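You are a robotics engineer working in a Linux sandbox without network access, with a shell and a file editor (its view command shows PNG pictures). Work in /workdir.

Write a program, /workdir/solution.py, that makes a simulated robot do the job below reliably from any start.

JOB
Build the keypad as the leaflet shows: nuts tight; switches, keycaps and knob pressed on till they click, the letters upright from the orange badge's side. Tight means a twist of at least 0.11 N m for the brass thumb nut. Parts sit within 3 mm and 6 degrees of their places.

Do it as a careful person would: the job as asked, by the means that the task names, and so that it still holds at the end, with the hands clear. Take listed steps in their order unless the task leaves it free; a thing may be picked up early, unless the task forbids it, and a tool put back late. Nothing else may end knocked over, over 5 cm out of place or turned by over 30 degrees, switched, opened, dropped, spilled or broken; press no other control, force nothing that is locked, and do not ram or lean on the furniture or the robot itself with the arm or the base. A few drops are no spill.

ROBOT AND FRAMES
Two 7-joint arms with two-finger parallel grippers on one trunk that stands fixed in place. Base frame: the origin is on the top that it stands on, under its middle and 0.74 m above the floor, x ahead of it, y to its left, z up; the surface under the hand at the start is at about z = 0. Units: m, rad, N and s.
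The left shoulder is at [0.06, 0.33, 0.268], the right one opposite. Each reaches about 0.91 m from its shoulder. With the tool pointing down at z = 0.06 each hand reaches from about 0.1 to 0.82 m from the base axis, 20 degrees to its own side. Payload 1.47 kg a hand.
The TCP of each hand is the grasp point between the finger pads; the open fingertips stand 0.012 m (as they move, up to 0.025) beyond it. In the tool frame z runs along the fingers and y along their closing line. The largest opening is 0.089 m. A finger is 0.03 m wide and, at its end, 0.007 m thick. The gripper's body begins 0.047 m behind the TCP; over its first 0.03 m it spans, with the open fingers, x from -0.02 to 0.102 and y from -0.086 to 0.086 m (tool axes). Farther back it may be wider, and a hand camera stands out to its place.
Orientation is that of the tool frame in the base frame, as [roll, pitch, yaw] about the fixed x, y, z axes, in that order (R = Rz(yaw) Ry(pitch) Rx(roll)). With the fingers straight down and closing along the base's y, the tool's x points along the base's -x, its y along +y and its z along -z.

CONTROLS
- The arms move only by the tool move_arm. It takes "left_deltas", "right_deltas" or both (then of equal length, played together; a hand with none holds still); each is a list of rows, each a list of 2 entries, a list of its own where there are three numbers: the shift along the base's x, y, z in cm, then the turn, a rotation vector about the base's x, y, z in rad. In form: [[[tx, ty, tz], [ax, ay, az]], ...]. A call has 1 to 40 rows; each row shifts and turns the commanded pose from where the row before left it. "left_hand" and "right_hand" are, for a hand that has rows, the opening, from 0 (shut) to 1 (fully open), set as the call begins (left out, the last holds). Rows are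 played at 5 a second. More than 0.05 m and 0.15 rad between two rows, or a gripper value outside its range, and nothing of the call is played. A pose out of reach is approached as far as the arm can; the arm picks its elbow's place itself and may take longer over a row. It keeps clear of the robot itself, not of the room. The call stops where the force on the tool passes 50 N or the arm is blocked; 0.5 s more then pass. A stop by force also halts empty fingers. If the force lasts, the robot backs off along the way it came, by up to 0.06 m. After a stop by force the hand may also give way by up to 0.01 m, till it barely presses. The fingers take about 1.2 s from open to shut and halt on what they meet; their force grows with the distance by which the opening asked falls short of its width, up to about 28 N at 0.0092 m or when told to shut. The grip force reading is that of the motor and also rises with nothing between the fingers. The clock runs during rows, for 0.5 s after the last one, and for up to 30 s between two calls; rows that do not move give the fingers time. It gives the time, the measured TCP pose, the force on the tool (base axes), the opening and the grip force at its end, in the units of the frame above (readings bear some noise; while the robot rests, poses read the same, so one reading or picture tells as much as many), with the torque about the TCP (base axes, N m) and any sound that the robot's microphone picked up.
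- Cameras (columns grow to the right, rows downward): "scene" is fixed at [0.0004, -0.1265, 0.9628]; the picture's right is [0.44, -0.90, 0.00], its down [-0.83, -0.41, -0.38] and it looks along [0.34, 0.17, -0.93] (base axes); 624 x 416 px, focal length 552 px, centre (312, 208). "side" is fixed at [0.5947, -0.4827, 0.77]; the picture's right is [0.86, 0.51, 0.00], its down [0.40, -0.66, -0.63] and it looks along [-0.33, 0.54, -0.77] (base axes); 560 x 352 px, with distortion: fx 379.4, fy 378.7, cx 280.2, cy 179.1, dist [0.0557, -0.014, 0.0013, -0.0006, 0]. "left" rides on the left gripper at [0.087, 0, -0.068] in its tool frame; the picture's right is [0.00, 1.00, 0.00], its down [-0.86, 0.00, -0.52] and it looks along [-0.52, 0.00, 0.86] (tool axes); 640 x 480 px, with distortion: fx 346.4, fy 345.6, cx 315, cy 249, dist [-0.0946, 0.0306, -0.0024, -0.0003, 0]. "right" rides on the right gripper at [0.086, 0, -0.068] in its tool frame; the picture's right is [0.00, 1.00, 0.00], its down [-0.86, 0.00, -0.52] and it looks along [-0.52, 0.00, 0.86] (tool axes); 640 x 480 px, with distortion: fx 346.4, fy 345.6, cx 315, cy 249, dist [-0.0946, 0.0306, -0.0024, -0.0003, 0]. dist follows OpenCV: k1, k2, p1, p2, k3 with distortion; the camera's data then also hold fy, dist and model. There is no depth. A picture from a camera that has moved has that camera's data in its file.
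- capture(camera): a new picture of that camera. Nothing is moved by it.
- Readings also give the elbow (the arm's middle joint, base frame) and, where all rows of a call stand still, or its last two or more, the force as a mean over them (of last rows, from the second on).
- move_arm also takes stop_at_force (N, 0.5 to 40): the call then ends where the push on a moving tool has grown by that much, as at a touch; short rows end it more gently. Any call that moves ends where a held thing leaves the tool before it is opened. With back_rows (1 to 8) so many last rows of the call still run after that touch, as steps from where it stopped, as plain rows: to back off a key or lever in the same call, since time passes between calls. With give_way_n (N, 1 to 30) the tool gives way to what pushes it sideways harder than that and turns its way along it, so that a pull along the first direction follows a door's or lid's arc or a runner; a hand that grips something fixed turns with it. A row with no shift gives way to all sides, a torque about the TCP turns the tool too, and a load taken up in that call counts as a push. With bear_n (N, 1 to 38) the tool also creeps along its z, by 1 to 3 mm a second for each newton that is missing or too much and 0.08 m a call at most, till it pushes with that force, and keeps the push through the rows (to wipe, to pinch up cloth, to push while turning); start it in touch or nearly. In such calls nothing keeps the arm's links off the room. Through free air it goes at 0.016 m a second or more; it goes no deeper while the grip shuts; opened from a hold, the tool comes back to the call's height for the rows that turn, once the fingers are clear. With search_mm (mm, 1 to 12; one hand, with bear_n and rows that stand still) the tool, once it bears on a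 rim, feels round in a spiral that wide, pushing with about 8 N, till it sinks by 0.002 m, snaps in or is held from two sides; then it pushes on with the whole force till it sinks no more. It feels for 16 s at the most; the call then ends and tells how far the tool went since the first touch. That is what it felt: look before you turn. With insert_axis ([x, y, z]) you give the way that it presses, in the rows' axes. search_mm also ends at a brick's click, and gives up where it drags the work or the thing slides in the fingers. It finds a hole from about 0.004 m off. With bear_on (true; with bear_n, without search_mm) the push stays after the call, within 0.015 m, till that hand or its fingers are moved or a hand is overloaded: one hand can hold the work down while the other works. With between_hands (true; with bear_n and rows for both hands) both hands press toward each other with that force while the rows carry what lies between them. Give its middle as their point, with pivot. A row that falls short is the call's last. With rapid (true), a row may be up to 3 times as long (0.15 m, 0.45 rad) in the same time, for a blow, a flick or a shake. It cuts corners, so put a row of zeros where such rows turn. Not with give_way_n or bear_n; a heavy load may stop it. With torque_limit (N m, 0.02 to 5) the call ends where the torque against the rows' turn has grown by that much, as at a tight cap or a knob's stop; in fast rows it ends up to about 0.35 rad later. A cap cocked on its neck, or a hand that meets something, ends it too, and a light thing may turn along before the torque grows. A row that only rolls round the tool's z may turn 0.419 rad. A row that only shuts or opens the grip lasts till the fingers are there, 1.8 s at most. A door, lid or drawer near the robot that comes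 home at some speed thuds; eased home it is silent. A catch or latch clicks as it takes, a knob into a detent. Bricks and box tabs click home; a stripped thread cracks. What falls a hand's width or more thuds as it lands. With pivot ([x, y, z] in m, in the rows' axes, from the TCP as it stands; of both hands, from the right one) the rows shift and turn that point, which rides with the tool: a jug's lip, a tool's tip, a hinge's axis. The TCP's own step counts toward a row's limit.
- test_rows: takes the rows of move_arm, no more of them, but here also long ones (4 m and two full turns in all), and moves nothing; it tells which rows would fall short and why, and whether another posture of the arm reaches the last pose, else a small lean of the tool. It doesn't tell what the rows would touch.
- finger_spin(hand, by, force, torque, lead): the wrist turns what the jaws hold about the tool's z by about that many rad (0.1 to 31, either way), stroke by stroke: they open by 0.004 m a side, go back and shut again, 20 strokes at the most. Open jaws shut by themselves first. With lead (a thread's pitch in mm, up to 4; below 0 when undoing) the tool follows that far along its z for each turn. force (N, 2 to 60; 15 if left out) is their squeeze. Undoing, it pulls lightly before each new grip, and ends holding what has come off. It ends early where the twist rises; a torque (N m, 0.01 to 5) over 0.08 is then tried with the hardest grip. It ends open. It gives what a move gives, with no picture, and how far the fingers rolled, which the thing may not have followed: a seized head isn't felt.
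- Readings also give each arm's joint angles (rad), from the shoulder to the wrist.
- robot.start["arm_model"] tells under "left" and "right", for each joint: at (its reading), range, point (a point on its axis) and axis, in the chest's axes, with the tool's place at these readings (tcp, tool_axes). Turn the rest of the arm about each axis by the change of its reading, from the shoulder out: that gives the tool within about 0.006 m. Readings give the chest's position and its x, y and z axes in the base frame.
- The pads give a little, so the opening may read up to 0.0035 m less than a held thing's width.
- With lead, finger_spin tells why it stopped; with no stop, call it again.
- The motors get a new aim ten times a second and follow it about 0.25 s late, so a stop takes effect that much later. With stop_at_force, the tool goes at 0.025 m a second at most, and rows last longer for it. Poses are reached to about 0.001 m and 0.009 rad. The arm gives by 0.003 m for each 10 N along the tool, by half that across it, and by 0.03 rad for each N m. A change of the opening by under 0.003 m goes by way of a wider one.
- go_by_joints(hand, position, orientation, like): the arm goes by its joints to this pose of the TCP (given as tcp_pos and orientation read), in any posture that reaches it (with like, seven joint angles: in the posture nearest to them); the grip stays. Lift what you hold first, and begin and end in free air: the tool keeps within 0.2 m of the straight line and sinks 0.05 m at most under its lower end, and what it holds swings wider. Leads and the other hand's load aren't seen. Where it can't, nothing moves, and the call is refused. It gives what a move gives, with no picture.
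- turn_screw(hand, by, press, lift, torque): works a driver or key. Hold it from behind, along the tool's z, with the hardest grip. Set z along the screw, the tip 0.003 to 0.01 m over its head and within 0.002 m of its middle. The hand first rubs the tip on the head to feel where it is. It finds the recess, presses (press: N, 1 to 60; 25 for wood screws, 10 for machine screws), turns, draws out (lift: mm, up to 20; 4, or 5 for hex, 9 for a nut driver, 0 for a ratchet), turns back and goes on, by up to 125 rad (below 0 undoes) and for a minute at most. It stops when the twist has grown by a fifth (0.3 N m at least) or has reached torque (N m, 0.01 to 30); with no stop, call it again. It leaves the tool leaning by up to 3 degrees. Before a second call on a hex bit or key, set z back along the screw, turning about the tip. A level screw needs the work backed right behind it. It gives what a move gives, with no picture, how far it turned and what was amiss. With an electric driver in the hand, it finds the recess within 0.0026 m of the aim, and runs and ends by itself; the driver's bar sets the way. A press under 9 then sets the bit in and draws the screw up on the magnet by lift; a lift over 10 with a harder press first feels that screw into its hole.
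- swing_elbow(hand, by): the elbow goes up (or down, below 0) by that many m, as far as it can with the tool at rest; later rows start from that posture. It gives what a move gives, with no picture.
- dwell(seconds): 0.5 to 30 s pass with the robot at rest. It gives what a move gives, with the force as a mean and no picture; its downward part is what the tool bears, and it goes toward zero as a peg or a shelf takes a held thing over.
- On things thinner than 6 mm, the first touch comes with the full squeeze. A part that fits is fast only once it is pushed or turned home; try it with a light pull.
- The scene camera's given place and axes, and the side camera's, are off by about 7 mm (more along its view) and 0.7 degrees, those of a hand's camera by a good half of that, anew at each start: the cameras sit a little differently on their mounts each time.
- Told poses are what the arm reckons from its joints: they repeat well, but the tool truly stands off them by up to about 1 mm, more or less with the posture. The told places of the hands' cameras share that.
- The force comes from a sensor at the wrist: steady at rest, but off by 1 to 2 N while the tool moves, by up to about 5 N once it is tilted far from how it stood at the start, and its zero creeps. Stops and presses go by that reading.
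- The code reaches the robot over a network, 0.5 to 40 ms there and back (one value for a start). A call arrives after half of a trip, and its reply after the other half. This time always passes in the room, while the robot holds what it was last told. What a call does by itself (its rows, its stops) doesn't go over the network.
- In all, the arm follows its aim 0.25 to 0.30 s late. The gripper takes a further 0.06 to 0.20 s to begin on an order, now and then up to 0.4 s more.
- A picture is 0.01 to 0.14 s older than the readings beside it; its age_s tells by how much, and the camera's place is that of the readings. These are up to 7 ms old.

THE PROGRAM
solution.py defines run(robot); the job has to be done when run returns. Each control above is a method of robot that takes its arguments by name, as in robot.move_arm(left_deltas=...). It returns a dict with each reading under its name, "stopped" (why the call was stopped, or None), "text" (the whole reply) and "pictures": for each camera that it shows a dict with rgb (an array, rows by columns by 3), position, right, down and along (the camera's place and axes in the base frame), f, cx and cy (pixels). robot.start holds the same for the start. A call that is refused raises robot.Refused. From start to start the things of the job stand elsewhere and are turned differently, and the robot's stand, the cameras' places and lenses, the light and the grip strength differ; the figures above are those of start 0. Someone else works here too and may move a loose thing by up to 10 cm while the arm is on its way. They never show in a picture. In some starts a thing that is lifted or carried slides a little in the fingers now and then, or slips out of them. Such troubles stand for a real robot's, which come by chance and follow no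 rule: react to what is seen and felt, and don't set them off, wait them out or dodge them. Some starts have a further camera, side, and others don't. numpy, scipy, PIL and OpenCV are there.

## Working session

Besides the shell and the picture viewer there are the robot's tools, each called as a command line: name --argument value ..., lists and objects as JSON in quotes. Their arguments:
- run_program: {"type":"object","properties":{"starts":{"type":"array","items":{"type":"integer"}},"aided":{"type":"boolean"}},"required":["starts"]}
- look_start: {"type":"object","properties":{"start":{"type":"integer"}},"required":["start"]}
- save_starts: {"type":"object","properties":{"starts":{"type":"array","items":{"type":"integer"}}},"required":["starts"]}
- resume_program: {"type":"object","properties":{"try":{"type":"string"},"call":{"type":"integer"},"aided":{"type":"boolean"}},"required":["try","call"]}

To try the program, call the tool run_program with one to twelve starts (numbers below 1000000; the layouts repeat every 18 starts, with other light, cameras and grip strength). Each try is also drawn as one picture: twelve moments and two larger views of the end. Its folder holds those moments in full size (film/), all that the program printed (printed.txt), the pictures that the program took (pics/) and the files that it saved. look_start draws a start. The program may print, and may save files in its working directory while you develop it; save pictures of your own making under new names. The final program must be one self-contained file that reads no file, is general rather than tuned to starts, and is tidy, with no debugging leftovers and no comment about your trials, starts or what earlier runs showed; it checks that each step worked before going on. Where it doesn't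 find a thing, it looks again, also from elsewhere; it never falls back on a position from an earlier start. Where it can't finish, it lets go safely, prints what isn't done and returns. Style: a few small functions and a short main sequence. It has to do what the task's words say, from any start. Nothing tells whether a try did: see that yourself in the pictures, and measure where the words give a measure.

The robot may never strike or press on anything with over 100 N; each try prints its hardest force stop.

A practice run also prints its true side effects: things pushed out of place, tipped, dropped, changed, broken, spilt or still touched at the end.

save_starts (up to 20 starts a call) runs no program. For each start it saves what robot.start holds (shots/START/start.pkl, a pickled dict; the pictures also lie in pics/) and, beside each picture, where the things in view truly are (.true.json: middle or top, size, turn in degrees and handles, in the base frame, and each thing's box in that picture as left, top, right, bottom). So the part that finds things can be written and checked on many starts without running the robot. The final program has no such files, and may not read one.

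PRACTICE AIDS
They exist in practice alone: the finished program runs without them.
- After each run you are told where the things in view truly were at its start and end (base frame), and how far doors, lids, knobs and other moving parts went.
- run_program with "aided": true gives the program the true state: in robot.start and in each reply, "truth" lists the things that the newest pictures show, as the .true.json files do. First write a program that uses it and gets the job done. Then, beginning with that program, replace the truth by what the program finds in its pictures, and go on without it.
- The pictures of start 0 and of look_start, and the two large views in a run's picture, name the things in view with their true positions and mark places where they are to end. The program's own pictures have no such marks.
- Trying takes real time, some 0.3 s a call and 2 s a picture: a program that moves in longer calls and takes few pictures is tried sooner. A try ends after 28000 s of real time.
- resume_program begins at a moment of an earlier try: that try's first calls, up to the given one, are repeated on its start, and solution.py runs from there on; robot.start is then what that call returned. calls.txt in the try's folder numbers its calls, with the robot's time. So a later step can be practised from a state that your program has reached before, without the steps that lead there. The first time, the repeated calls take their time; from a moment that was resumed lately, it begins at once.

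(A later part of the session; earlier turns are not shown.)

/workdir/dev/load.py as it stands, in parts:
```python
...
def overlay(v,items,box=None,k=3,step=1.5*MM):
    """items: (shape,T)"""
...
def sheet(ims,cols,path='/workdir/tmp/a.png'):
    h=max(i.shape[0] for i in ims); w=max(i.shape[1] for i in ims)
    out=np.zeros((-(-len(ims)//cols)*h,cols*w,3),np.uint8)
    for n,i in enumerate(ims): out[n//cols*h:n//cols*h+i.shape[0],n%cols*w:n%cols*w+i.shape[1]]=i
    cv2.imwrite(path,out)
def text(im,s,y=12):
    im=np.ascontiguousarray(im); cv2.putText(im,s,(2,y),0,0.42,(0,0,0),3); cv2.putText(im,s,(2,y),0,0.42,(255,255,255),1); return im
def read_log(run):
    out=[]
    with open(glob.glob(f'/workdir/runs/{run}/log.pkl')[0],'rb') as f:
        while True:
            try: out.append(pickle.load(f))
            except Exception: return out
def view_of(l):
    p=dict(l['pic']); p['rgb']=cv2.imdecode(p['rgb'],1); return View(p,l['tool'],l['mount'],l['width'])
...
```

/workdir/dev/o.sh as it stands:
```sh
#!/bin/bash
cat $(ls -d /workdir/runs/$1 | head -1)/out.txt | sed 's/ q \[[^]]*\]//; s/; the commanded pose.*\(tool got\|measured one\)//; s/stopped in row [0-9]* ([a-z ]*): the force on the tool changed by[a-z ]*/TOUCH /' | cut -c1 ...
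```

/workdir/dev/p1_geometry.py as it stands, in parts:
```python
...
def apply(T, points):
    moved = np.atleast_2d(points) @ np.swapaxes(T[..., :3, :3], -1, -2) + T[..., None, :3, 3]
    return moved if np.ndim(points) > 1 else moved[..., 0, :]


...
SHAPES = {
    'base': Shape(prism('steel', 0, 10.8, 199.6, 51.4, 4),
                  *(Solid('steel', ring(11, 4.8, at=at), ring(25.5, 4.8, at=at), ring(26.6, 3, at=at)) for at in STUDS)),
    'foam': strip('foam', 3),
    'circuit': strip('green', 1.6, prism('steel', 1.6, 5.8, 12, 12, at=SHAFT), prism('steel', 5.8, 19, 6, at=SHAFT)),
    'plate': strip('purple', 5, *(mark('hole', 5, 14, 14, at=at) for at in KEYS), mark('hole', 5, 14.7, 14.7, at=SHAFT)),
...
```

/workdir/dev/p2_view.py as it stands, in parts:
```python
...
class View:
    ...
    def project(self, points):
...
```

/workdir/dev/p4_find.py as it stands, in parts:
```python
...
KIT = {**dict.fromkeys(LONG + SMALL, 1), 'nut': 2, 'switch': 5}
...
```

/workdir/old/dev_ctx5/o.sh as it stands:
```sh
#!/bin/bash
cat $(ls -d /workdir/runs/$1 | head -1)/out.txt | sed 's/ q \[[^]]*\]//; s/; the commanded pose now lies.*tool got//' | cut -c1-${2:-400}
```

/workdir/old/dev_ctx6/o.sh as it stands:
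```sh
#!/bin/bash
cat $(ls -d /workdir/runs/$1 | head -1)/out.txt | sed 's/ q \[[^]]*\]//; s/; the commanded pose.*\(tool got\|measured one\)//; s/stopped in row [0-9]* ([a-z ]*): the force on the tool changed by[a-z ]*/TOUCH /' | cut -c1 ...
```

```bash
cd /workdir; cat > dev/f.sh <<'E'
#!/bin/bash
sed 's/ t [0-9]*\/[0-9]*\/[0-9]*//; s/by=25 force=15 orque=0.15 lead=0.8//; s/the twist at the wrist rose to the torque asked for/TWIST/; s/fingers rolled: //; s/strokes: //; s/ Tz -*0.0[0-4]* / /; s/F\[ *-*0\.[0-9]* *-*0\.[0-9]* *-*0\.[0-9]* *\]//; s/  */ /g; s/true tilt/tt/' | cut -c1-${1:-170}
E
chmod +x dev/f.sh; dev/o.sh 020_start41 400 | grep -v '^    #' | awk '/STEP nut/{p=1} /STEP red/{p=0} p' | grep -v 'bring\|GRASP' | dev/f.sh 130 | head -90
```

```text
== STEP nut call 238 t 423
 inspect nut pic 42 share 0.73 col 0.98 [262.3 -14.7 7.6] yaw 76.2 tilt 0.0 ERR [ 0.3 0.3 -1.1] dy 0.0 tt 0
 inspect blue pic 42 share 0.95 col 0.71 [221. 1.5 7.3] yaw 159.1 tilt 0.0 ERR [ 0. 0.5 -0.8] dy 0.1 tt 0
 inspect switch pic 42 share 0.78 col 0.66 [266.3 -52. 8.1] yaw 30.8 tilt 0.1 ERR [ 0.3 -0. -0. ] dy -0.2 tt 0
 follow nut pic 43 share 0.78 moved [ 0.3 0.2 -0. ] [ 0. -0. 0.] ERR [ 0.1 0.7 -1.1] dy 0.0 tt 0
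 follow nut pic 44 share 0.82 moved [0.1 0.4 0. ] [-0. -0. -0.4] ERR [-0.2 0.9 -1.1] dy 0.0 tt 0
 FASTEN screw_on gap 9.5 -> -1.8 True
 confirm nut pic 46 share 0.79 moved [-0.1 -0.3 -0.7] [ 0.7 0.2 -0. ] ERR [ 0.3 0.1 -0.5] dy 0.0 tt 0
== STEP nut call 272 t 1105
 inspect nut pic 48 share 0.84 col 0.82 [ 88.5 -24.3 1. ] yaw 63.7 tilt 0.0 ERR [ 0.5 -0.3 0.3] dy 0.0 tt 0
 SHIFT nut [ 88.5 -24.3 1. ] yaw 63.7 tilt 0.0
 follow nut pic 49 share 0.14 moved [-0.2 -0.7 0. ] [0. 0. 0.] ERR [ 1.1 -0.8 0.3] dy 0.0 tt 0
Trying again: the nut no longer lies as it did.
 inspect nut pic 51 share 0.84 col 0.85 [ 88.5 -24.3 1. ] yaw 46.6 tilt 0.0 ERR [ 0.5 -0.3 0.3] dy 0.0 tt 0
 SHIFT nut [ 88.5 -24.3 1. ] yaw 46.6 tilt 0.0
 follow nut pic 52 share 0.14 moved [-0.1 -0.5 0. ] [ 0. -0. 0.] ERR [ 0.8 -0.7 0.3] dy 0.0 tt 0
Trying again: the nut no longer lies as it did.
 inspect nut pic 54 share 0.84 col 0.78 [ 88.5 -24.1 0.7] yaw 48.6 tilt 0.0 ERR [ 0.5 -0.1 0. ] dy 0.0 tt 0
 SHIFT nut [ 88.5 -24.1 0.7] yaw 48.6 tilt 0.0
 follow nut pic 55 share 0.50 moved [-0.9 -0.3 -0. ] [-0. -0. 0.1] ERR [ 0.1 -1. 0. ] dy 0.0 tt 0
 follow nut pic 56 share 0.68 moved [0.1 0.6 0. ] [-0. -0. 0.1] ERR [-0.4 -0.5 0.1] dy 0.0 tt 0
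 inspect nut pic 58 share 0.67 col 0.92 [298.8 0.7 8.2] yaw 1.3 tilt 0.0 ERR [-0.2 -0.3 -0.5] dy 0.0 tt 0
 follow nut pic 59 share 0.78 moved [ 0.4 0.1 -0. ] [ 0. 0. -0.3] ERR [ 0.2 -0.2 -0.5] dy 0.0 tt 0
 follow nut pic 60 share 0.93 moved [-0.8 0.6 0.1] [ 0. 0. -0.] ERR [-0.7 0.3 -0.4] dy 0.0 tt 0
Trying again: the nut did not come tight.
 inspect nut pic 63 share 0.80 col 0.55 [377.3 245.2 22.2] yaw 7.8 tilt 0.0 ERR [0.3 0.2 0.5] dy 0.0 tt 0
 follow nut pic 64 share 0.81 moved [ 0.4 -0.2 -0. ] [-0. -0. 0.] ERR [ 0.7 -0. 0.5] dy 0.0 tt 0
 follow nut pic 65 share 0.86 moved [-0.3 0.3 0. ] [ 0. -0. 0.] ERR [0.4 0.3 0.5] dy 0.0 tt 0
 FASTEN screw_on gap 0.6 -> -0.2 True
 confirm nut pic 66 share 0.84 moved [-0.1 -0.3 -0.3] [0.2 0.3 0.1] ERR [-0.3 0. -0.3] dy 0.0 tt 0
== STEP switch call 360 t 1855
 inspect switch pic 68 share 0.78 col 0.78 [281.4 190.4 0. ] yaw -20.7 tilt 0.0 ERR [ 0.4 0.4 -0.1] dy 0.3 tt 0
 SHIFT switch [281.4 190.4 0. ] yaw -20.7 tilt 0.0
 follow switch pic 69 share 0.87 moved [-0.1 -0.2 0. ] [-0. 0. -0.1] ERR [ 0.3 0.3 -0.1] dy 0.3 tt 0
 follow switch pic 70 share 0.64 moved [ 0.2 -0.2 0. ] [-0. -0. -1.] ERR [ 0.3 0. -0. ] dy -0.7 tt 0
 inspect switch pic 72 share 0.77 col 0.79 [146.7 52.3 5.4] yaw -41.7 tilt 40.6 ERR [-0.5 0.4 -0.6] dy 0.3 tt 41
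 inspect switch pic 72 share 0.85 col 0.83 [102.2 58.8 -0.1] yaw 39.1 tilt 0.1 ERR [ 0.2 0.7 -0.2] dy 0.1 tt 0
 SHIFT switch [146.7 52.3 5.4] yaw -41.7 tilt 40.6
 follow switch pic 73 share 0.83 moved [0.5 0.1 0.3] [-0. 0. -0.5] ERR [-0.3 0.2 -0.1] dy -0.2 tt 41
 follow switch pic 74 share 0.71 moved [-1. -0.3 -0.1] [-0. 0. 0.] ERR [-1. 0.5 -0.8] dy -0.2 tt 41
 inspect switch pic 76 share 0.83 col 0.68 [283.4 52. 8.6] yaw -2.8 tilt 0.1 ERR [ 0.4 -0. 0.5] dy 0.2 tt 0
 follow switch pic 77 share 0.83 moved [-0.2 -0.1 -0. ] [ 0. -0. 1.] ERR [ 0.3 -0.1 0.5] dy 1.2 tt 0
 follow switch pic 78 share 0.76 moved [-0.6 0.3 0. ] [ 0. 0. -0.6] ERR [-0.4 0.2 0.5] dy 0.6 tt 0
 FASTEN press_on gap 10.1 -> 0.4 True
 confirm switch pic 80 share 0.53 moved [-0.2 -0.4 -2.7] [ 1.1 -0.6 0.1] ERR [ 2.1 2.7 -3.4] dy -0.2 tt 0
 inspect switch pic 82 share 0.78 col 0.15 [229.2 235.9 18.6] yaw 90.4 tilt 0.1 ERR [-0.8 -0.1 0.5] dy 0.4 tt 0
Trying again: the switch does not sit in its place.
 inspect switch pic 84 share 0.68 col 0.15 [229.6 235.9 18.4] yaw 0.1 tilt 0.0 ERR [-0.4 -0.1 0.3] dy 0.1 tt 0
 SHIFT switch [229.6 235.9 18.4] yaw 0.1 tilt 0.0
 follow switch pic 85 share 0.88 moved [-0.5 -0.4 -0. ] [0. 0. 0.] ERR [-0.9 -0.5 0.3] dy 0.1 tt 0
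 follow switch pic 86 share 0.73 moved [-0.8 0.2 0. ] [-0. 0. 0.5] ERR [-1.7 -0.3 0.4] dy 0.6 tt 0
 inspect switch pic 88 share 0.84 col 0.73 [301.2 60.2 8.4] yaw -0.1 tilt 0.1 ERR [0.2 0.2 0.3] dy -0.1 tt 0
 follow switch pic 89 share 0.84 moved [-0.2 0.2 0. ] [ 0. -0. -0.] ERR [0. 0.4 0.3] dy -0.1 tt 0
 follow switch pic 90 share 0.77 moved [-0.5 0.3 0. ] [-0. -0. -0.3] ERR [-0.5 0.8 0.4] dy -0.4 tt 0
Trying again: the base no longer lies as it did.
 inspect base pic 93 share 0.75 col 0.74 [287.6 237.2 -0.1] yaw 0.9 tilt 0.3 ERR [ 0.7 0.2 -0.8] dy -0.1 tt 0
 inspect switch pic 95 share 0.84 col 0.70 [310.6 60. 8.2] yaw 30.1 tilt 0.1 ERR [ 0.6 -0. 0.1] dy 0.1 tt 0
 follow switch pic 96 share 0.86 moved [-0.3 0.1 0. ] [ 0. -0. -0.2] ERR [ 0.3 -0. 0.1] dy -0.1 tt 0
 follow switch pic 97 share 0.78 moved [-0.5 1. 0. ] [ 0. -0. -0.] ERR [-0.6 0.5 0.1] dy -0.2 tt 0
 FASTEN press_on gap 9.7 -> 0.3 True
 confirm switch pic 99 share 0.50 moved [ 0.2 -0.4 -1.7] [ 1.2 0.3 -0. ] ERR [ 4.1 2.1 -2.9] dy 0.1 tt 0
== STEP switch call 488 t 2206
 inspect switch pic 101 share 0.84 col 0.76 [102.7 58.5 -0.1] yaw 39.3 tilt 0.1 ERR [ 0.7 0.5 -0.2] dy 0.3 tt 0
 follow switch pic 102 share 0.85 moved [-1.2 0.3 0. ] [0. 0. 0.] ERR [-0.5 0. -0.2] dy 0.4 tt 0
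 follow switch pic 103 share 0.74 moved [-0.4 0. 0. ] [ 0. -0. -0.6] ERR [-0.8 -0.3 -0.1] dy -0.2 tt 0
 FASTEN press_on gap 10.5 -> 0.1 True
 confirm switch pic 105 share 0.54 moved [-0.1 0. 1.6] [-0.4 1.1 -0.4] ERR [ 3.8 -0.2 1.6] dy -0.1 tt 0
== STEP switch call 514 t 2289
 inspect switch pic 107 share 0.83 col 0.69 [299. 0.4 9.3] yaw 60.4 tilt 0.1 ERR [0. 0.4 1.2] dy 0.4 tt 0
 follow switch pic 108 share 0.83 moved [-0.1 -0.3 -0. ] [-0. 0. -0.7] ERR [0.2 0.2 1.1] dy -0.3 tt 0
 follow switch pic 109 share 0.78 moved [ 0.3 0.3 -0. ] [0. 0. 0.5] ERR [0.1 0.6 1.1] dy 0.2 tt 0
 FASTEN press_on gap 10.1 -> 0.6 True
 confirm switch pic 111 share 0.74 moved [-0.6 0.1 -2.1] [-0. -3.4 0.2] ERR [ 2. 0.2 -2. ] dy 0.4 tt 0
 inspect switch pic 113 share 0.81 col 0.15 [268. 234.6 16.9] yaw 2.5 tilt 0.1 ERR [ 0. 0.6 -0.2] dy 0.5 tt 0
Trying again: the switch does not sit in its place.
 inspect switch pic 115 share 0.70 col 0.14 [267.7 234.6 17.1] yaw 2.0 tilt 0.0 ERR [-0.3 0.6 0. ] dy 0.0 tt 0
 SHIFT switch [267.7 234.6 17.1] yaw 2.0 tilt 0.0
 follow switch pic 116 share 0.84 moved [0.3 0.3 0. ] [ 0. -0. -0.1] ERR [-0.1 0.9 0. ] dy -0.0 tt 0
 follow switch pic 117 share 0.74 moved [ 0.1 -0.2 0. ] [-0. -0. -0.3] ERR [-0. 0.7 0.1] dy -0.3 tt 0
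 inspect switch pic 119 share 0.84 col 0.73 [309.9 -10.1 8.3] yaw 90.4 tilt 0.1 ERR [-0.1 0.8 0.2] dy 0.4 tt 0
 follow switch pic 120 share 0.83 moved [-0.2 0. 0. ] [ 0. -0. -0.] ERR [-0.2 0.6 0.2] dy 0.4 tt 0
 follow switch pic 121 share 0.78 moved [ 0.1 -0.1 0. ] [ 0. -0. -0.6] ERR [-0.1 0.7 0.2] dy -0.2 tt 0
 FASTEN press_on gap 10.1 -> 0.2 True
 confirm switch pic 123 share 0.59 moved [-0.3 0.3 1.2] [-0.5 -0.4 -0.2] ERR [2.4 0.8 1.2] dy -0.4 tt 0
== STEP switch call 582 t 2468
 inspect switch pic 125 share 0.80 col 0.73 [266.3 -51.5 8.4] yaw 30.9 tilt 0.0 ERR [0.3 0.5 0.3] dy -0.1 tt 0
 inspect green pic 125 share 0.98 col 0.77 [243.1 -89.6 7.4] yaw 42.8 tilt 0.0 ERR [ 0.1 0.4 -0.6] dy -0.2 tt 0
 follow switch pic 126 share 0.86 moved [0.1 0.1 0. ] [ 0. -0. 0.2] ERR [0.3 0.6 0.3] dy 0.2 tt 0
 follow switch pic 127 share 0.75 moved [-0.1 0. 0. ] [-0. 0. -0.5] ERR [0.2 0.6 0.3] dy -0.3 tt 0
 FASTEN press_on gap 9.7 -> 0.8 True
```

```bash
cd /workdir; dev/o.sh 020_start41 400 | awk '/pic 78 /{p=1} /pic 82 /{p=0} p' | dev/f.sh 150; echo ...; dev/o.sh 020_start41 400 | awk '/pic 86 /{p=1} /pic 88 /{p=0} p' | dev/f.sh 150 | head -4; echo ...;  dev/o.sh 020_start41 400 | awk '/pic 103 /{p=1} /pic 107 /{p=0} p' | dev/f.sh 220 | head -14; dev/o.sh 020_start41 400 | awk '/pic 117 /{p=1} /pic 119 /{p=0} p' | dev/f.sh 150 | head -4
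```

```text
 follow switch pic 78 share 0.76 moved [-0.6 0.3 0. ] [ 0. 0. -0.6] ERR [-0.4 0.2 0.5] dy 0.6 tt 0
 #408 mo r [283.3 51.3 38.8] y88 l0 _hand=0.028 w 14.4 
 #409 mo r [283.8 51.7 88.5] y88 l0 force=18 w 14.4 
 #410 go r [232.2 237.1 98. ] y90 l-0 w 14.4 
 bring switch pic 79 share 0.75 moved [0. 0. 0.1] [-0.1 -0.2 0.1] ERR [ 0. -0. -0.2] dy 0.9 tt 0
 bring base pic 79 share 0.77 moved [0.8 0.7 0.2] [ 0.2 -0.5 -0.3] ERR [ 0.4 -0.1 0.1] dy -0.3 tt 0
 #412 mo r [232.5 237.9 98. ] y90 l0 w 14.4 
 #413 mo r [233. 237.7 57.6] y90 l0 w 14.4 
 #414 mo r [231.6 238.4 57.3] y89 l0 w 14.4 
 #415 mo r [232.7 238.3 57.6] y89 l0 w 14.4 
 #416 mo r [232.3 238.7 47.9] y89 l-0 force=7 F[-0.9 -1.1 5.8] w 14.4 ['heard: snap']
 FASTEN press_on gap 10.1 -> 0.4 True
 #417 mo r [235.5 238.6 47.8] y89 l-0 _hand=0.241 F[ 3.7 1.1 -0.2] Tz -0.1 w 20.7 
 #418 mo r [232.3 238.4 93.5] y89 l-0 force=18 w 21.1 ['heard: pop']
 #419 mo r [231.5 238.5 93.5] y90 l0 _hand=1.0 w 88.4 
 confirm switch pic 80 share 0.53 moved [-0.2 -0.4 -2.7] [ 1.1 -0.6 0.1] ERR [ 2.1 2.7 -3.4] dy -0.2 tt 0
 #421 go r [230. 264.5 69.3] y-270 l-0 w 88.4 
 #423 go r [211.6 223.7 68.5] y-150 l0 w 88.4 
...
 follow switch pic 86 share 0.73 moved [-0.8 0.2 0. ] [-0. 0. 0.5] ERR [-1.7 -0.3 0.4] dy 0.6 tt 0
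 #434 mo r [236. 235.4 48.7] y-180 l-5 _hand=0.028 w 14.4 
 #435 mo r [237.4 235.7 98.3] y-180 l-5 force=18 w 14.4 
 #436 go r [309.4 60. 88.5] y-180 l-5 w 14.4 
...
 follow switch pic 103 share 0.74 moved [-0.4 0. 0. ] [ 0. -0. -0.6] ERR [-0.8 -0.3 -0.1] dy -0.2 tt 0
 #501 mo r [104. 60.3 30.5] y-141 l0 _hand=0.028 w 14.4 
 #502 mo r [104.7 60.2 80.1] y-141 l0 force=18 w 14.4 
 #503 go r [254.7 236.4 97.9] y-179 l0 w 14.4 
 bring switch pic 104 share 0.82 moved [0. 0. 0.2] [ 0. -0.2 0.2] ERR [-1. 0.4 -0.5] dy 0.3 tt 0
 bring base pic 104 share 0.53 moved [-0.1 -1.6 0. ] [-0. -0. 1.2] ERR [ 3.8 0.3 -0.2] dy 0.3 tt 0
 #505 mo r [254.5 233.7 98.2] y-178 l1 w 14.4 
 #506 mo r [254.5 233.3 57.1] y-178 l1 w 14.4 
 #507 mo r [253.6 233.8 57.3] y-178 l0 w 14.4 
 #508 mo r [254.7 234. 58. ] y-178 l1 w 14.4 
 #509 mo r [254.8 234.4 51.9] y-178 l1 force=7 F[ 0.2 -0.7 1.3] w 14.4 TOUCH 
 #510 mo r [249.6 233.6 47.5] y-178 l0 ear_n=12 ch_mm=3 w 14.4 stopped in row 3 (right hand): it sank and bears again, or is held from two ['the right tool went since the first touch: [-0.0051, -0.0006, -0.0041]', 'heard
 FASTEN press_on gap 10.5 -> 0.1 True
 #511 mo r [249.5 233.5 47.4] y-178 l0 _hand=0.241 w 21.5 
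 follow switch pic 117 share 0.74 moved [ 0.1 -0.2 0. ] [-0. -0. -0.3] ERR [-0. 0.7 0.1] dy -0.3 tt 0
 #552 mo l [274.9 235.2 48. ] y2 l5 _hand=0.028 F[ 0.1 -2.3 0.5] w 14.4 
 #553 mo l [276.8 235.4 98.1] y2 l5 force=18 w 14.4 ['heard: pop']
 #554 go l [318.5 -8.3 88.9] y0 l5 w 14.4 
```

```bash
cd /workdir; grep -h -o "heard: [a-z, ]*" runs/020_*/out.txt | sort | uniq -c; grep -H "heard: [^s]" runs/020_*/out.txt | sed 's/ q \[[^]]*\]//; s/runs.020_//' | dev/f.sh 200; dev/o.sh 020_start44 400 | grep -B8 -A1 'met something' | dev/f.sh 150;  dev/o.sh 020_start46 400 | grep -v '^    #' | grep -v 'follow\|bring\|confirm' | dev/f.sh 120 | head -30
```

```text
      6 heard: pop
     58 heard: snap
      1 heard: snap, snap
start39/out.txt: #223 mo l [ 285.4 -155. 104.8] y-189 l0 force=18 w 21.6 ['heard: pop']
start41/out.txt: #418 mo r [232.3 238.4 93.5] y89 l-0 force=18 w 21.1 ['heard: pop']
start41/out.txt: #486 mo r [229.2 234.8 93.5] y-269 l-0 force=18 w 21.5 ['heard: pop']
start41/out.txt: #553 mo l [276.8 235.4 98.1] y2 l5 force=18 w 14.4 ['heard: pop']
start43/out.txt: #206 mo l [338.7 -25.7 55.5] y-104 l1 _hand=0.24 w 21.6 ['heard: pop']
start47/out.txt: #331 mo l [295.1 -72.7 55. ] y88 l1 _hand=0.241 F[-0.1 -0.3 -1.1] w 21.6 ['heard: pop']
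 inspect switch pic 46 share 0.87 col 0.72 [106.6 1.6 0.2] yaw 41.9 tilt 0.0 ERR [0.6 0.6 0.1] dy -0.1 tt 0
 SHIFT switch [138.3 -38. 0.3] yaw 48.2 tilt 0.1
 #180 go r [196.4 -62.4 107.4] y-167 l-1 w 88.7 
 #181 go r [130.1 -30.8 81.4] y-222 l-5 w 88.7 
 GRASP switch right hold [14.7 -0. 29.8] w 14
 follow switch pic 47 share 0.79 moved [ 0.1 -0.1 0. ] [ 0. -0. 0.2] ERR [ 0.4 -0.1 0.3] dy -0.6 tt 0
 #183 mo r [130.8 -30.9 51. ] y-221 l-5 _hand=0.242 w 21.5 
 #184 mo r [129.5 -29.8 33.9] y-221 l-5 force=4 w 21.5 TOUCH 
Trying again: the fingers met something on their way to the switch.
 #185 mo r [130.9 -30.9 84. ] y-222 l-5 force=18 w 21.5 
== STEP foam call 2 t 6
 SURVEY base(271,-24) foam(414,-30) circuit(234,-372) plate(334,139) red(217,-439) blue(365,-277) yellow(335,-151) white
 inspect base pic 9 share 0.80 col 1.70 [271.5 -23.6 7.3] yaw 11.5 tilt 0.5 ERR [ 0.4 0.3 -0.4] dy -0.5 tt 1
 SHIFT base [271.5 -23.6 7.3] yaw 11.5 tilt 0.5
 GRASP base right hold [ 0. 0. 23.7] w 51
 inspect base pic 13 share 0.83 col 1.72 [269.4 -29.8 8.2] yaw 90.1 tilt 1.2 ERR [ 0.7 0.2 -0.5] dy 0.1 tt 0
 inspect foam pic 15 share 0.79 col 1.31 [412.6 -29.5 16.5] yaw -90.1 tilt 3.0 ERR [-0.5 0.5 -1. ] dy -0.1 tt 0
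 GRASP foam right hold [ 0. 0. 21.5] w 42
 FASTEN lay_on gap 20.4 -> 7.7 False
 FASTEN lay_on gap 20.5 -> 5.7 True
== STEP circuit call 88 t 218
Trying again: the left arm finds no way to where it is needed.
Trying again: the left arm finds no way to where it is needed.
Trying again: the left arm finds no way to where it is needed.
 inspect circuit pic 25 share 0.82 col 1.31 [ 232.9 -372.9 8.4] yaw -145.0 tilt 0.0 ERR [-1.1 0. -0.1] dy -0.0 tt 0
 SHIFT circuit [ 232.9 -372.9 8.4] yaw -145.0 tilt 0.0
Trying again: the left arm finds no way to where it is needed.
 inspect circuit pic 27 share 0.77 col 1.39 [ 232.5 -373.1 7.9] yaw -145.0 tilt 0.1 ERR [-1.5 -0.1 -0.6] dy 0.0 tt 0
 SHIFT circuit [ 232.5 -373.1 7.9] yaw -145.0 tilt 0.1
 inspect red pic 29 share 0.89 col 0.82 [ 216.1 -437.4 0.2] yaw 110.7 tilt 0.0 ERR [-0.9 -0.4 0.2] dy -0.3 tt 0
 GRASP red right hold [ 9.5 -0. 27.9] w 18
Trying again: the left arm finds no way to where it is needed.
 inspect circuit pic 33 share 0.77 col 1.35 [ 232.7 -373.1 8.4] yaw -145.0 tilt 0.1 ERR [-1.3 -0.1 -0.1] dy 0.0 tt 0
 SHIFT circuit [ 232.7 -373.1 8.4] yaw -145.0 tilt 0.1
 inspect switch pic 35 share 0.84 col 0.75 [ 212. -217.9 9.2] yaw 84.3 tilt 0.0 ERR [-1. 0.1 1.1] dy 0.3 tt 0
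 GRASP switch left hold [ 0.7 -0. 27.3] w 14
 inspect circuit pic 39 share 0.87 col 1.41 [ 232.9 -373.1 8.7] yaw -145.0 tilt 0.1 ERR [-1.1 -0.1 0.2] dy 0.0 tt 0
 SHIFT circuit [ 232.9 -373.1 8.7] yaw -145.0 tilt 0.1
 inspect blue pic 41 share 0.96 col 0.72 [ 365.2 -277. 7.6] yaw -175.5 tilt 0.0 ERR [ 0.2 0. -0.5] dy -0.5 tt 0
 GRASP blue right hold [ 5.5 0. 27.9] w 18
```

```bash
cd /workdir; cat > dev/pv.py <<'E'
import sys; sys.path.insert(0,'/workdir/dev')
from load import *
# usage: pv.py run:pic[:kind[:half]] ...   -> tmp/a.png
ims=[]; cache={}
for a in sys.argv[1:]:
    run,n,*rest=a.split(':'); L=cache.setdefault(run,None) or read_log('*'+run); cache[run]=L
    l=L[int(n)]; v=view_of(l); items=[(SHAPES[k],T) for k,T in l['things'] if k in KIT]
    if l['load']: items.append((SHAPES[l['load'][0]],l['tool']@l['load'][1]))
    if rest and rest[0]:
        c=min((v.project(apply(T,s.middle)) for s,T in items if s is SHAPES[rest[0]]),key=lambda c:norm(c-[320,300])); h=int(rest[1]) if len(rest)>1 else 80
        im=overlay(v,items,(c[0]-h,c[1]-h*.75,c[0]+h,c[1]+h*.75),k=max(1,round(210/h)))
    else: im=cv2.resize(overlay(v,items,k=1),(480,360),interpolation=cv2.INTER_AREA)
    ims.append(text(im,f'{a} {l["tag"]} {l["cam"]}'))
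sheet(ims,min(3,len(ims)))
E
python3 dev/pv.py 020_start41:49 020_start46:0 020_start46:5
```

```text
(no output)
```

View /workdir/tmp/a.png

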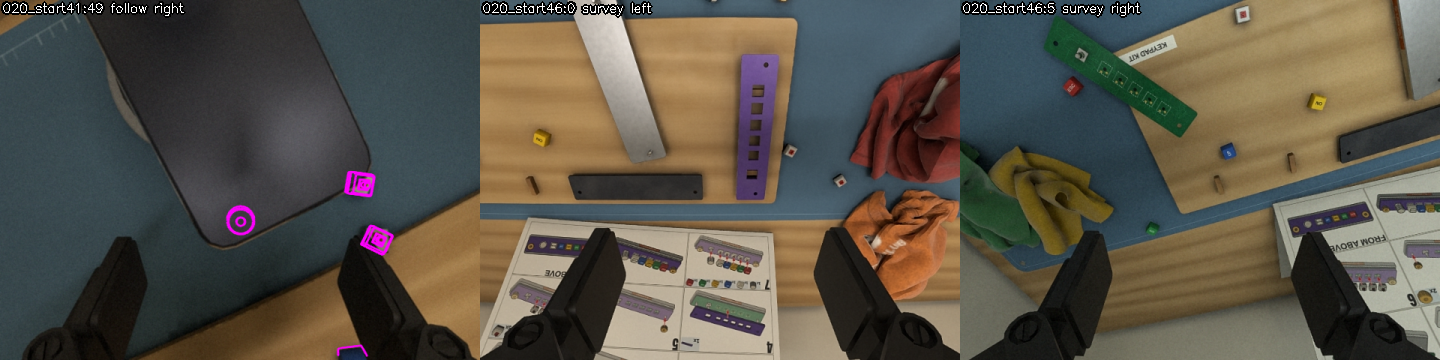

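```bash
cd /workdir; for x in 43:206 47:331 39:223 41:486; do dev/o.sh 020_start${x%:*} 400 | grep -B5 -A3 "#${x#*:} " | grep -v FASTEN | sed 's/ t [0-9]*\/[0-9]*\/[0-9]*//' | cut -c1-150; echo; done; echo "non-pop cases without TOUCH:"; cat runs/020_*/out.txt | grep 'force=7' | grep -v 'stopped in row' | sed 's/ q \[[^]]*\]//' | dev/f.sh 120; dev/o.sh 020_start46 400 | grep -B3 'FASTEN lay_on' | dev/f.sh 140
```

```text
    #202 mo l [339.2 -25.6 104.3] y-104 l1  F[-0.4 -0.7  0.3] Tz 0.0 w 14.3  
    #203 mo l [338.9 -25.5  63.9] y-104 l1  F[-0.5 -0.3  0. ] Tz 0.01 w 14.3  
    #204 mo l [338.8 -25.8  64.7] y-104 l1  F[-0.1 -0.5  0.1] Tz 0.0 w 14.3  
    #205 mo l [338.6 -25.8  55.4] y-104 l1 force=7 F[-0.9  0.   0.4] Tz 0.04 w 14.3 TOUCH ['heard: snap']
    #206 mo l [338.7 -25.7  55.5] y-104 l1 _hand=0.24 F[-0.4 -0.3  0.6] Tz 0.0 w 21.6  ['heard: pop']
    #207 mo l [338.8 -25.7 105.7] y-104 l1 force=18 F[-0.4 -0.4 -0.4] Tz -0.01 w 21.6  
    #208 mo l [338.8 -25.7 105.5] y-104 l1 _hand=1.0 F[-0.2 -0.5 -0.3] Tz 0.0 w 88.8  
  confirm switch pic 54 share 0.80 moved [-0.3  0.3  1.8] [-0.2 -1.5 -0.7] ERR [0.6 0.4 1.5] dy -0.9 true tilt 0

    #327 mo l [294.9 -72.5  65.4] y87 l0  F[-0.4 -0.2 -0.7] Tz 0.02 w 14.4  
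    #328 mo l [295.5 -73.3  65.8] y88 l1  F[-0.3 -0.3 -0.9] Tz 0.02 w 14.4  
    #329 mo l [295.1 -73.1  64.8] y88 l0  F[-0.4  0.  -0.7] Tz 0.0 w 14.4  
    #330 mo l [295.  -72.2  54.8] y88 l0 force=7 F[-0.1  0.9 -0.4] Tz 0.01 w 14.4 TOUCH ['heard: snap']
    #331 mo l [295.1 -72.7  55. ] y88 l1 _hand=0.241 F[-0.1 -0.3 -1.1] Tz 0.02 w 21.6  ['heard: pop']
    #332 mo l [294.9 -72.6 105.4] y88 l1 force=18 F[-0.2 -0.2 -1. ] Tz 0.01 w 21.6  
    #333 mo l [294.9 -72.6 105.4] y88 l1 _hand=1.0 F[-0.1 -0.1 -1. ] Tz 0.01 w 88.4  
  confirm switch pic 84 share 0.71 moved [-0.1  0.3  0.2] [-0.  -0.9  0.5] ERR [-0.4 -1.   0.6] dy 0.7 true tilt 0

    #219 mo l [ 285.7 -155.   105.9] y-189 l-0  F[0.5 0.  0.4] Tz -0.01 w 14.4  
    #220 mo l [ 285.3 -154.8   65.1] y-189 l0  F[ 0.6 -0.4  0.4] Tz 0.0 w 14.4  
    #221 mo l [ 284.3 -154.4   55. ] y-189 l-0 force=7 F[-1.2  1.4  1.5] Tz 0.02 w 14.4 TOUCH ['heard: snap']
    #222 mo l [ 284.8 -151.4   54.9] y-189 l-0 _hand=0.241 F[-2.2  7.8  4.7] Tz -0.12 w 20.1  
    #223 mo l [ 285.4 -155.   104.8] y-189 l0 force=18 F[ 0.5 -0.2  0.5] Tz -0.01 w 21.6  ['heard: pop']
    #224 mo l [ 285.3 -155.1  104.7] y-189 l0 _hand=1.0 F[ 0.9 -0.1  0.5] Tz -0.01 w 88.8  
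  confirm switch pic 58 share 0.90 moved [-0.   0.2  0.9] [ 0.4 -0.3 -0.7] ERR [1.1 0.2 0.4] dy -0.6 true tilt 0
== STEP switch call 225 t 1239

    #482 mo r [229.7 235.1  97.2] y-269 l-0  F[ 0.  -0.3 -0.1] Tz 0.0 w 14.4  
    #483 mo r [229.4 234.6  57. ] y-269 l0  F[ 0.5 -0.3 -0.3] Tz 0.01 w 14.4  
    #484 mo r [229.3 235.5  47.6] y-269 l-0 force=7 F[ 0.  -1.3  6.8] Tz 0.0 w 14.4  ['heard: snap']
    #485 mo r [232.7 235.3  47.6] y-269 l-0 _hand=0.241 F[ 4.   1.8 -0.7] Tz -0.04 w 20.7  
    #486 mo r [229.2 234.8  93.5] y-269 l-0 force=18 F[-0.3 -0.8 -0.2] Tz 0.0 w 21.5  ['heard: pop']
    #487 mo r [229.2 234.9  93.4] y-269 l-0 _hand=1.0 F[-0.2 -0.9 -0.4] Tz 0.0 w 88.4  
  confirm switch pic 99 share 0.50 moved [ 0.2 -0.4 -1.7] [ 1.2  0.3 -0. ] ERR [ 4.1  2.1 -2.9] dy 0.1 true tilt 0
== STEP switch call 488 t 2206

non-pop cases without TOUCH:
 #416 mo r [232.3 238.7 47.9] y89 l-0 force=7 F[-0.9 -1.1 5.8] w 14.4 ['heard: snap']
 #484 mo r [229.3 235.5 47.6] y-269 l-0 force=7 F[ 0. -1.3 6.8] w 14.4 ['heard: snap']
 #71 mo r [270.3 -30.6 60.4] y90 l0 w 42.0 
 #72 mo r [271. -30.7 61.5] y-270 l0 w 42.0 
 #73 mo r [270.4 -30.6 48.8] y-269 l0 force=4 w 42.0 TOUCH 
 FASTEN lay_on gap 20.4 -> 7.7 False
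--
 #82 mo r [269.8 -31.5 60.1] y-269 l-3 w 42.0 
 #83 mo r [269.5 -31.7 60.2] y-269 l-3 w 42.0 
 #84 mo r [269.7 -31.1 45.4] y-270 l-3 force=4 Tz -0.1 w 42.0 TOUCH 
 FASTEN lay_on gap 20.5 -> 5.7 True
```

```bash
cd /workdir; dev/o.sh 020_start46 400 | awk '/pic 13 /{p=1} /STEP circ/{p=0} p' | dev/f.sh 140 | grep -v ' go '; echo; cat runs/020_*/out.txt | grep 'FASTEN lay_on' | awk '{printf "%s ", $6}'; echo; cat runs/020_*/out.txt | grep -E 'inspect (foam|circ|plate|base)' | awk '{for(i=1;i<=NF;i++) if($i=="tilt"){printf "%s:%s/%s ", substr($2,1,2), $(i+1), $NF; break}}'
```

```text
 inspect base pic 13 share 0.83 col 1.72 [269.4 -29.8 8.2] yaw 90.1 tilt 1.2 ERR [ 0.7 0.2 -0.5] dy 0.1 tt 0
 inspect foam pic 15 share 0.79 col 1.31 [412.6 -29.5 16.5] yaw -90.1 tilt 3.0 ERR [-0.5 0.5 -1. ] dy -0.1 tt 0
 GRASP foam right hold [ 0. 0. 21.5] w 42
 follow foam pic 16 share 0.96 moved [-0.3 0.7 0.2] [ 0. -0.1 -0. ] ERR [ 0.2 0.8 -0.7] dy -0.2 tt 0
 #59 mo r [411.4 -28.9 58.6] y-90 l-0 _hand=0.551 w 48.8 
 #60 mo r [411.7 -29.6 38.3] y-90 l-0 force=4 w 48.8 
 follow foam pic 17 share 0.93 moved [ 0.6 -0.3 0.1] [-0. 0.1 -0. ] ERR [-0.1 0.2 -0.6] dy -0.2 tt 0
 #62 mo r [411.7 -29.6 38.3] y-90 l0 _hand=0.439 w 42.0 
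 #63 mo r [410.5 -29.2 88.5] y-90 l0 force=18 w 42.0 
 #65 mo r [320.6 -30.2 92.1] y90 l0 w 42.0 
 bring foam pic 18 share 0.84 moved [-0.2 -0.3 0.2] [-0.1 -0.1 -0.2] ERR [ 0.5 -0.2 -0.6] dy -0.2 tt 5
 #67 mo r [220.4 -29.7 94.1] y-270 l0 w 42.0 
 bring foam pic 19 share 0.80 moved [-0.2 -0.3 0.2] [-0.2 -0. -0.2] ERR [ 0.3 -0.7 -0.6] dy -0.1 tt 5
 bring base pic 19 share 0.81 moved [-0.7 -0.2 -0.1] [-0. -0. -0.1] ERR [ 0.9 -0.5 -0.6] dy -0.0 tt 0
 #69 mo r [271.5 -30.8 93.1] y90 l0 w 42.0 
 #70 mo r [270.4 -30.3 61.8] y90 l0 w 42.0 
 #71 mo r [270.3 -30.6 60.4] y90 l0 w 42.0 
 #72 mo r [271. -30.7 61.5] y-270 l0 w 42.0 
 #73 mo r [270.4 -30.6 48.8] y-269 l0 force=4 w 42.0 TOUCH 
 FASTEN lay_on gap 20.4 -> 7.7 False
 #74 mo r [270.7 -30.6 99.6] y-269 l-0 force=18 w 42.0 
 #76 mo r [320.8 -30.8 92.4] y90 l-0 w 42.0 
 bring foam pic 20 share 0.66 moved [-0. -0.2 1.6] [-0.1 3.5 -0.2] ERR [0.9 0.3 0.2] dy -0.3 tt 6
 #78 mo r [220.4 -30.8 94.5] y90 l-0 w 42.0 
 bring foam pic 21 share 0.62 moved [-0. -0.2 1.5] [-0.1 3.4 -0.3] ERR [ 0.5 -0.7 0.3] dy -0.4 tt 6
 bring base pic 21 share 0.78 moved [-0.1 0.2 0.2] [-0. 0.1 0.1] ERR [ 0.7 -0.6 -0.4] dy 0.0 tt 0
 #80 mo r [270.2 -33.3 91.6] y-269 l-3 w 42.0 
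 #81 mo r [270.3 -32.5 59.4] y-269 l-3 w 42.0 
 #82 mo r [269.8 -31.5 60.1] y-269 l-3 w 42.0 
 #83 mo r [269.5 -31.7 60.2] y-269 l-3 w 42.0 
 #84 mo r [269.7 -31.1 45.4] y-270 l-3 force=4 Tz -0.1 w 42.0 TOUCH 
 FASTEN lay_on gap 20.5 -> 5.7 True
 #85 mo r [268.9 -31.1 45.6] y-270 l-3 _hand=0.551 w 49.2 
 #86 mo r [269.4 -32.4 95.8] y-270 l-3 force=18 w 49.2 
 #87 mo r [269.4 -32.4 95.8] y-270 l-3 _hand=1.0 w 88.8 
 confirm foam pic 22 share 0.97 moved [0.5 0.2 0.1] [-0.6 -0.2 0.3] ERR [ 0.5 -0.2 -0.4] dy 0.3 tt 0

3.1 -0.0 0.7 2.9 2.8 0.6 3.9 10.8 0.3 1.1 0.7 3.7 0.9 3.0 3.7 0.9 0.2 3.2 0.7 1.5 3.4 2.6 0.9 4.2 3.6 8.6 3.1 7.7 5.7 3.5 1.3 1.3 
ba:0.3/0 fo:0.1/0 ci:0.1/0 pl:0.0/0 ba:0.2/0 ba:0.2/0 ba:0.3/0 fo:0.4/0 ci:0.0/0 pl:0.2/0 ba:0.3/0 ba:0.0/0 fo:0.3/0 ci:0.1/0 pl:0.2/0 ba:0.2/0 fo:0.1/0 ci:0.1/0 pl:0.1/0 ba:3.3/4 ba:0.2/0 fo:0.1/0 ci:0.1/0 pl:0.0/0 ba:0.3/0 ba:0.2/0 fo:2.9/0 ci:5.4/5 pl:0.2/0 ba:0.1/0 fo:2.3/0 ci:0.1/0 pl:0.0/0 ba:0.1/0 fo:0.3/0 ci:0.1/0 pl:0.1/0 ba:0.5/1 ba:1.2/0 fo:3.0/0 ci:0.0/0 ci:0.1/0 ci:0.1/0 ci:0.1/0 ci:0.0/0 ci:0.1/0 ci:0.1/0 ci:0.1/0 ci:0.6/0 ci:0.1/0 ci:0.2/0 ci:0.1/0 ci:0.1/0 ci:0.1/0 ci:0.1/0 ba:0.1/0 fo:0.1/0 ci:14.1/14 pl:0.2/0 
```

```bash
cd /workdir; for s in 39 41 42 43 47; do dev/o.sh 020_start$s 600 | awk '/^== STEP/{k=$3} /force=7/{z=$0; sub(/.*\[ */,"",z); d=$0} /ear_n=12/{ s=$0; t=s; sub(/.*since the first touch: /,"",t); sub(/\x27.*/,"",t); match(d,/\[[^]]*\]/); a=substr(d,RSTART,RLENGTH); match(s,/\[[^]]*\]/); b=substr(s,RSTART,RLENGTH); match(d,/ t [0-9]*/); t0=substr(d,RSTART+3,RLENGTH-3);  match(s,/ t [0-9]*/); t1=substr(s,RSTART+3,RLENGTH-3); print k, a, b, t, t1-t0"s", (s~/heard/?"snap":"-"), (s~/sank/?"sank":(s~/drag/?"drag":""))}'; done
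```

```text
switch [ 288.2 -130.6   55.5] [ 287.9 -130.7   54.5] [-0.0001, 0.0, -0.0006] 2s - sank
red [ 284.5 -154.1   64.6] [ 283.3 -153.7   64.5] [-0.0011, 0.0004, 0.0003] 7s - sank
green [ 288.6 -129.9   64.5] [ 288.6 -130.2   63.1] [-0.0002, -0.0004, -0.0009] 2s snap sank
yellow [ 291.4 -109.    64. ] [ 291.4 -108.8   62.7] [-0.0003, -0.0002, -0.0008] 2s snap sank
blue [295.1 -88.8  64.3] [295.2 -88.4  63. ] [-0.0001, 0.0004, -0.0009] 5s snap sank
switch [254.8 234.4  51.9] [249.6 233.6  47.5] [-0.0051, -0.0006, -0.0041] 7s snap sank
switch [274.9 234.6  52.9] [271.3 234.5  48.2] [-0.0041, -0.0004, -0.0042] 7s snap sank
switch [274.3 235.6  51.6] [271.1 235.7  46.7] [-0.0032, 0.0002, -0.0042] 4s snap sank
switch [312.5 236.7  47.6] [312.1 236.7  47.4] [-0.0005, 0.0, -0.0001] 1s snap sank
green [250.4 235.2  57.5] [250.1 235.2  55.4] [-0.0003, -0.0002, -0.001] 3s snap sank
yellow [271.1 235.8  57.6] [270.6 235.9  56.5] [-0.0005, -0.0002, -0.0009] 4s snap sank
blue [291.4 236.1  56.6] [291.3 236.4  55.6] [0.0, -0.0002, -0.0008] 2s - sank
white [313.4 237.3  57.2] [313.3 237.3  55.9] [0.0, 0.0002, -0.001] 4s snap sank
knob [338.4 238.1  63.1] [338.1 237.8  56.4] [-0.0003, -0.0002, -0.0008] 2s snap sank
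switch [313.7 -36.1  55.4] [313.6 -36.1  54.2] [-0.0001, 0.0001, -0.0007] 2s snap sank
switch [313.3 -57.1  55.3] [313.4 -57.   54.2] [-0.0001, 0.0001, -0.0007] 3s snap sank
switch [313.1 -79.4  54.4] [313.2 -79.1  54.4] [0.0002, 0.0005, 0.0] 1s snap sank
red [314.5   8.2  63.2] [314.7   8.6  62.3] [-0.0003, -0.0001, -0.001] 2s snap sank
green [314.6 -16.5  63.8] [314.3 -16.8  62.6] [-0.0003, -0.0003, -0.0009] 3s snap sank
yellow [314.4 -38.6  64.1] [313.9 -38.3  62.7] [-0.0003, 0.0001, -0.001] 4s snap sank
blue [314.2 -58.4  63.1] [313.7 -58.7  61.9] [-0.0003, -0.0004, -0.0009] 2s snap sank
white [313.9 -78.8  63. ] [313.9 -79.2  61.6] [-0.0001, -0.0005, -0.0009] 2s snap sank
switch [333.5 -46.   55.3] [333.3 -45.9  55.2] [-0.0002, 0.0001, -0.0001] 1s snap sank
red [344.3  -2.9  64.3] [344.5  -2.6  62.9] [-0.0001, 0.0004, -0.001] 2s snap sank
yellow [333.4 -46.8  65.4] [333.2 -47.1  64.1] [-0.0001, -0.0003, -0.001] 3s snap sank
blue [327.5 -66.9  63.5] [327.8 -66.4  62.4] [-0.0003, 0.0001, -0.0009] 2s snap sank
red [ 291.3 -159.2   66.6] [ 290.5 -159.2   64.4] [-0.0007, 0.0002, -0.0022] 2s snap sank
green [ 292.1 -135.9   67.1] [ 292.1 -135.2   64.2] [-0.0002, 0.0001, -0.0025] 2s snap sank
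yellow [ 293.2 -113.8   65.8] [ 293.4 -113.7   64.7] [0.0002, 0.0001, -0.001] 4s snap sank
blue [294.4 -92.2  64.8] [294.2 -92.6  62.7] [-0.0001, -0.0003, -0.0012] 2s snap sank
knob [296.9 -45.8  69.9] [296.6 -45.9  63.1] [-0.0006, -0.0001, -0.0067] 3s snap sank
```

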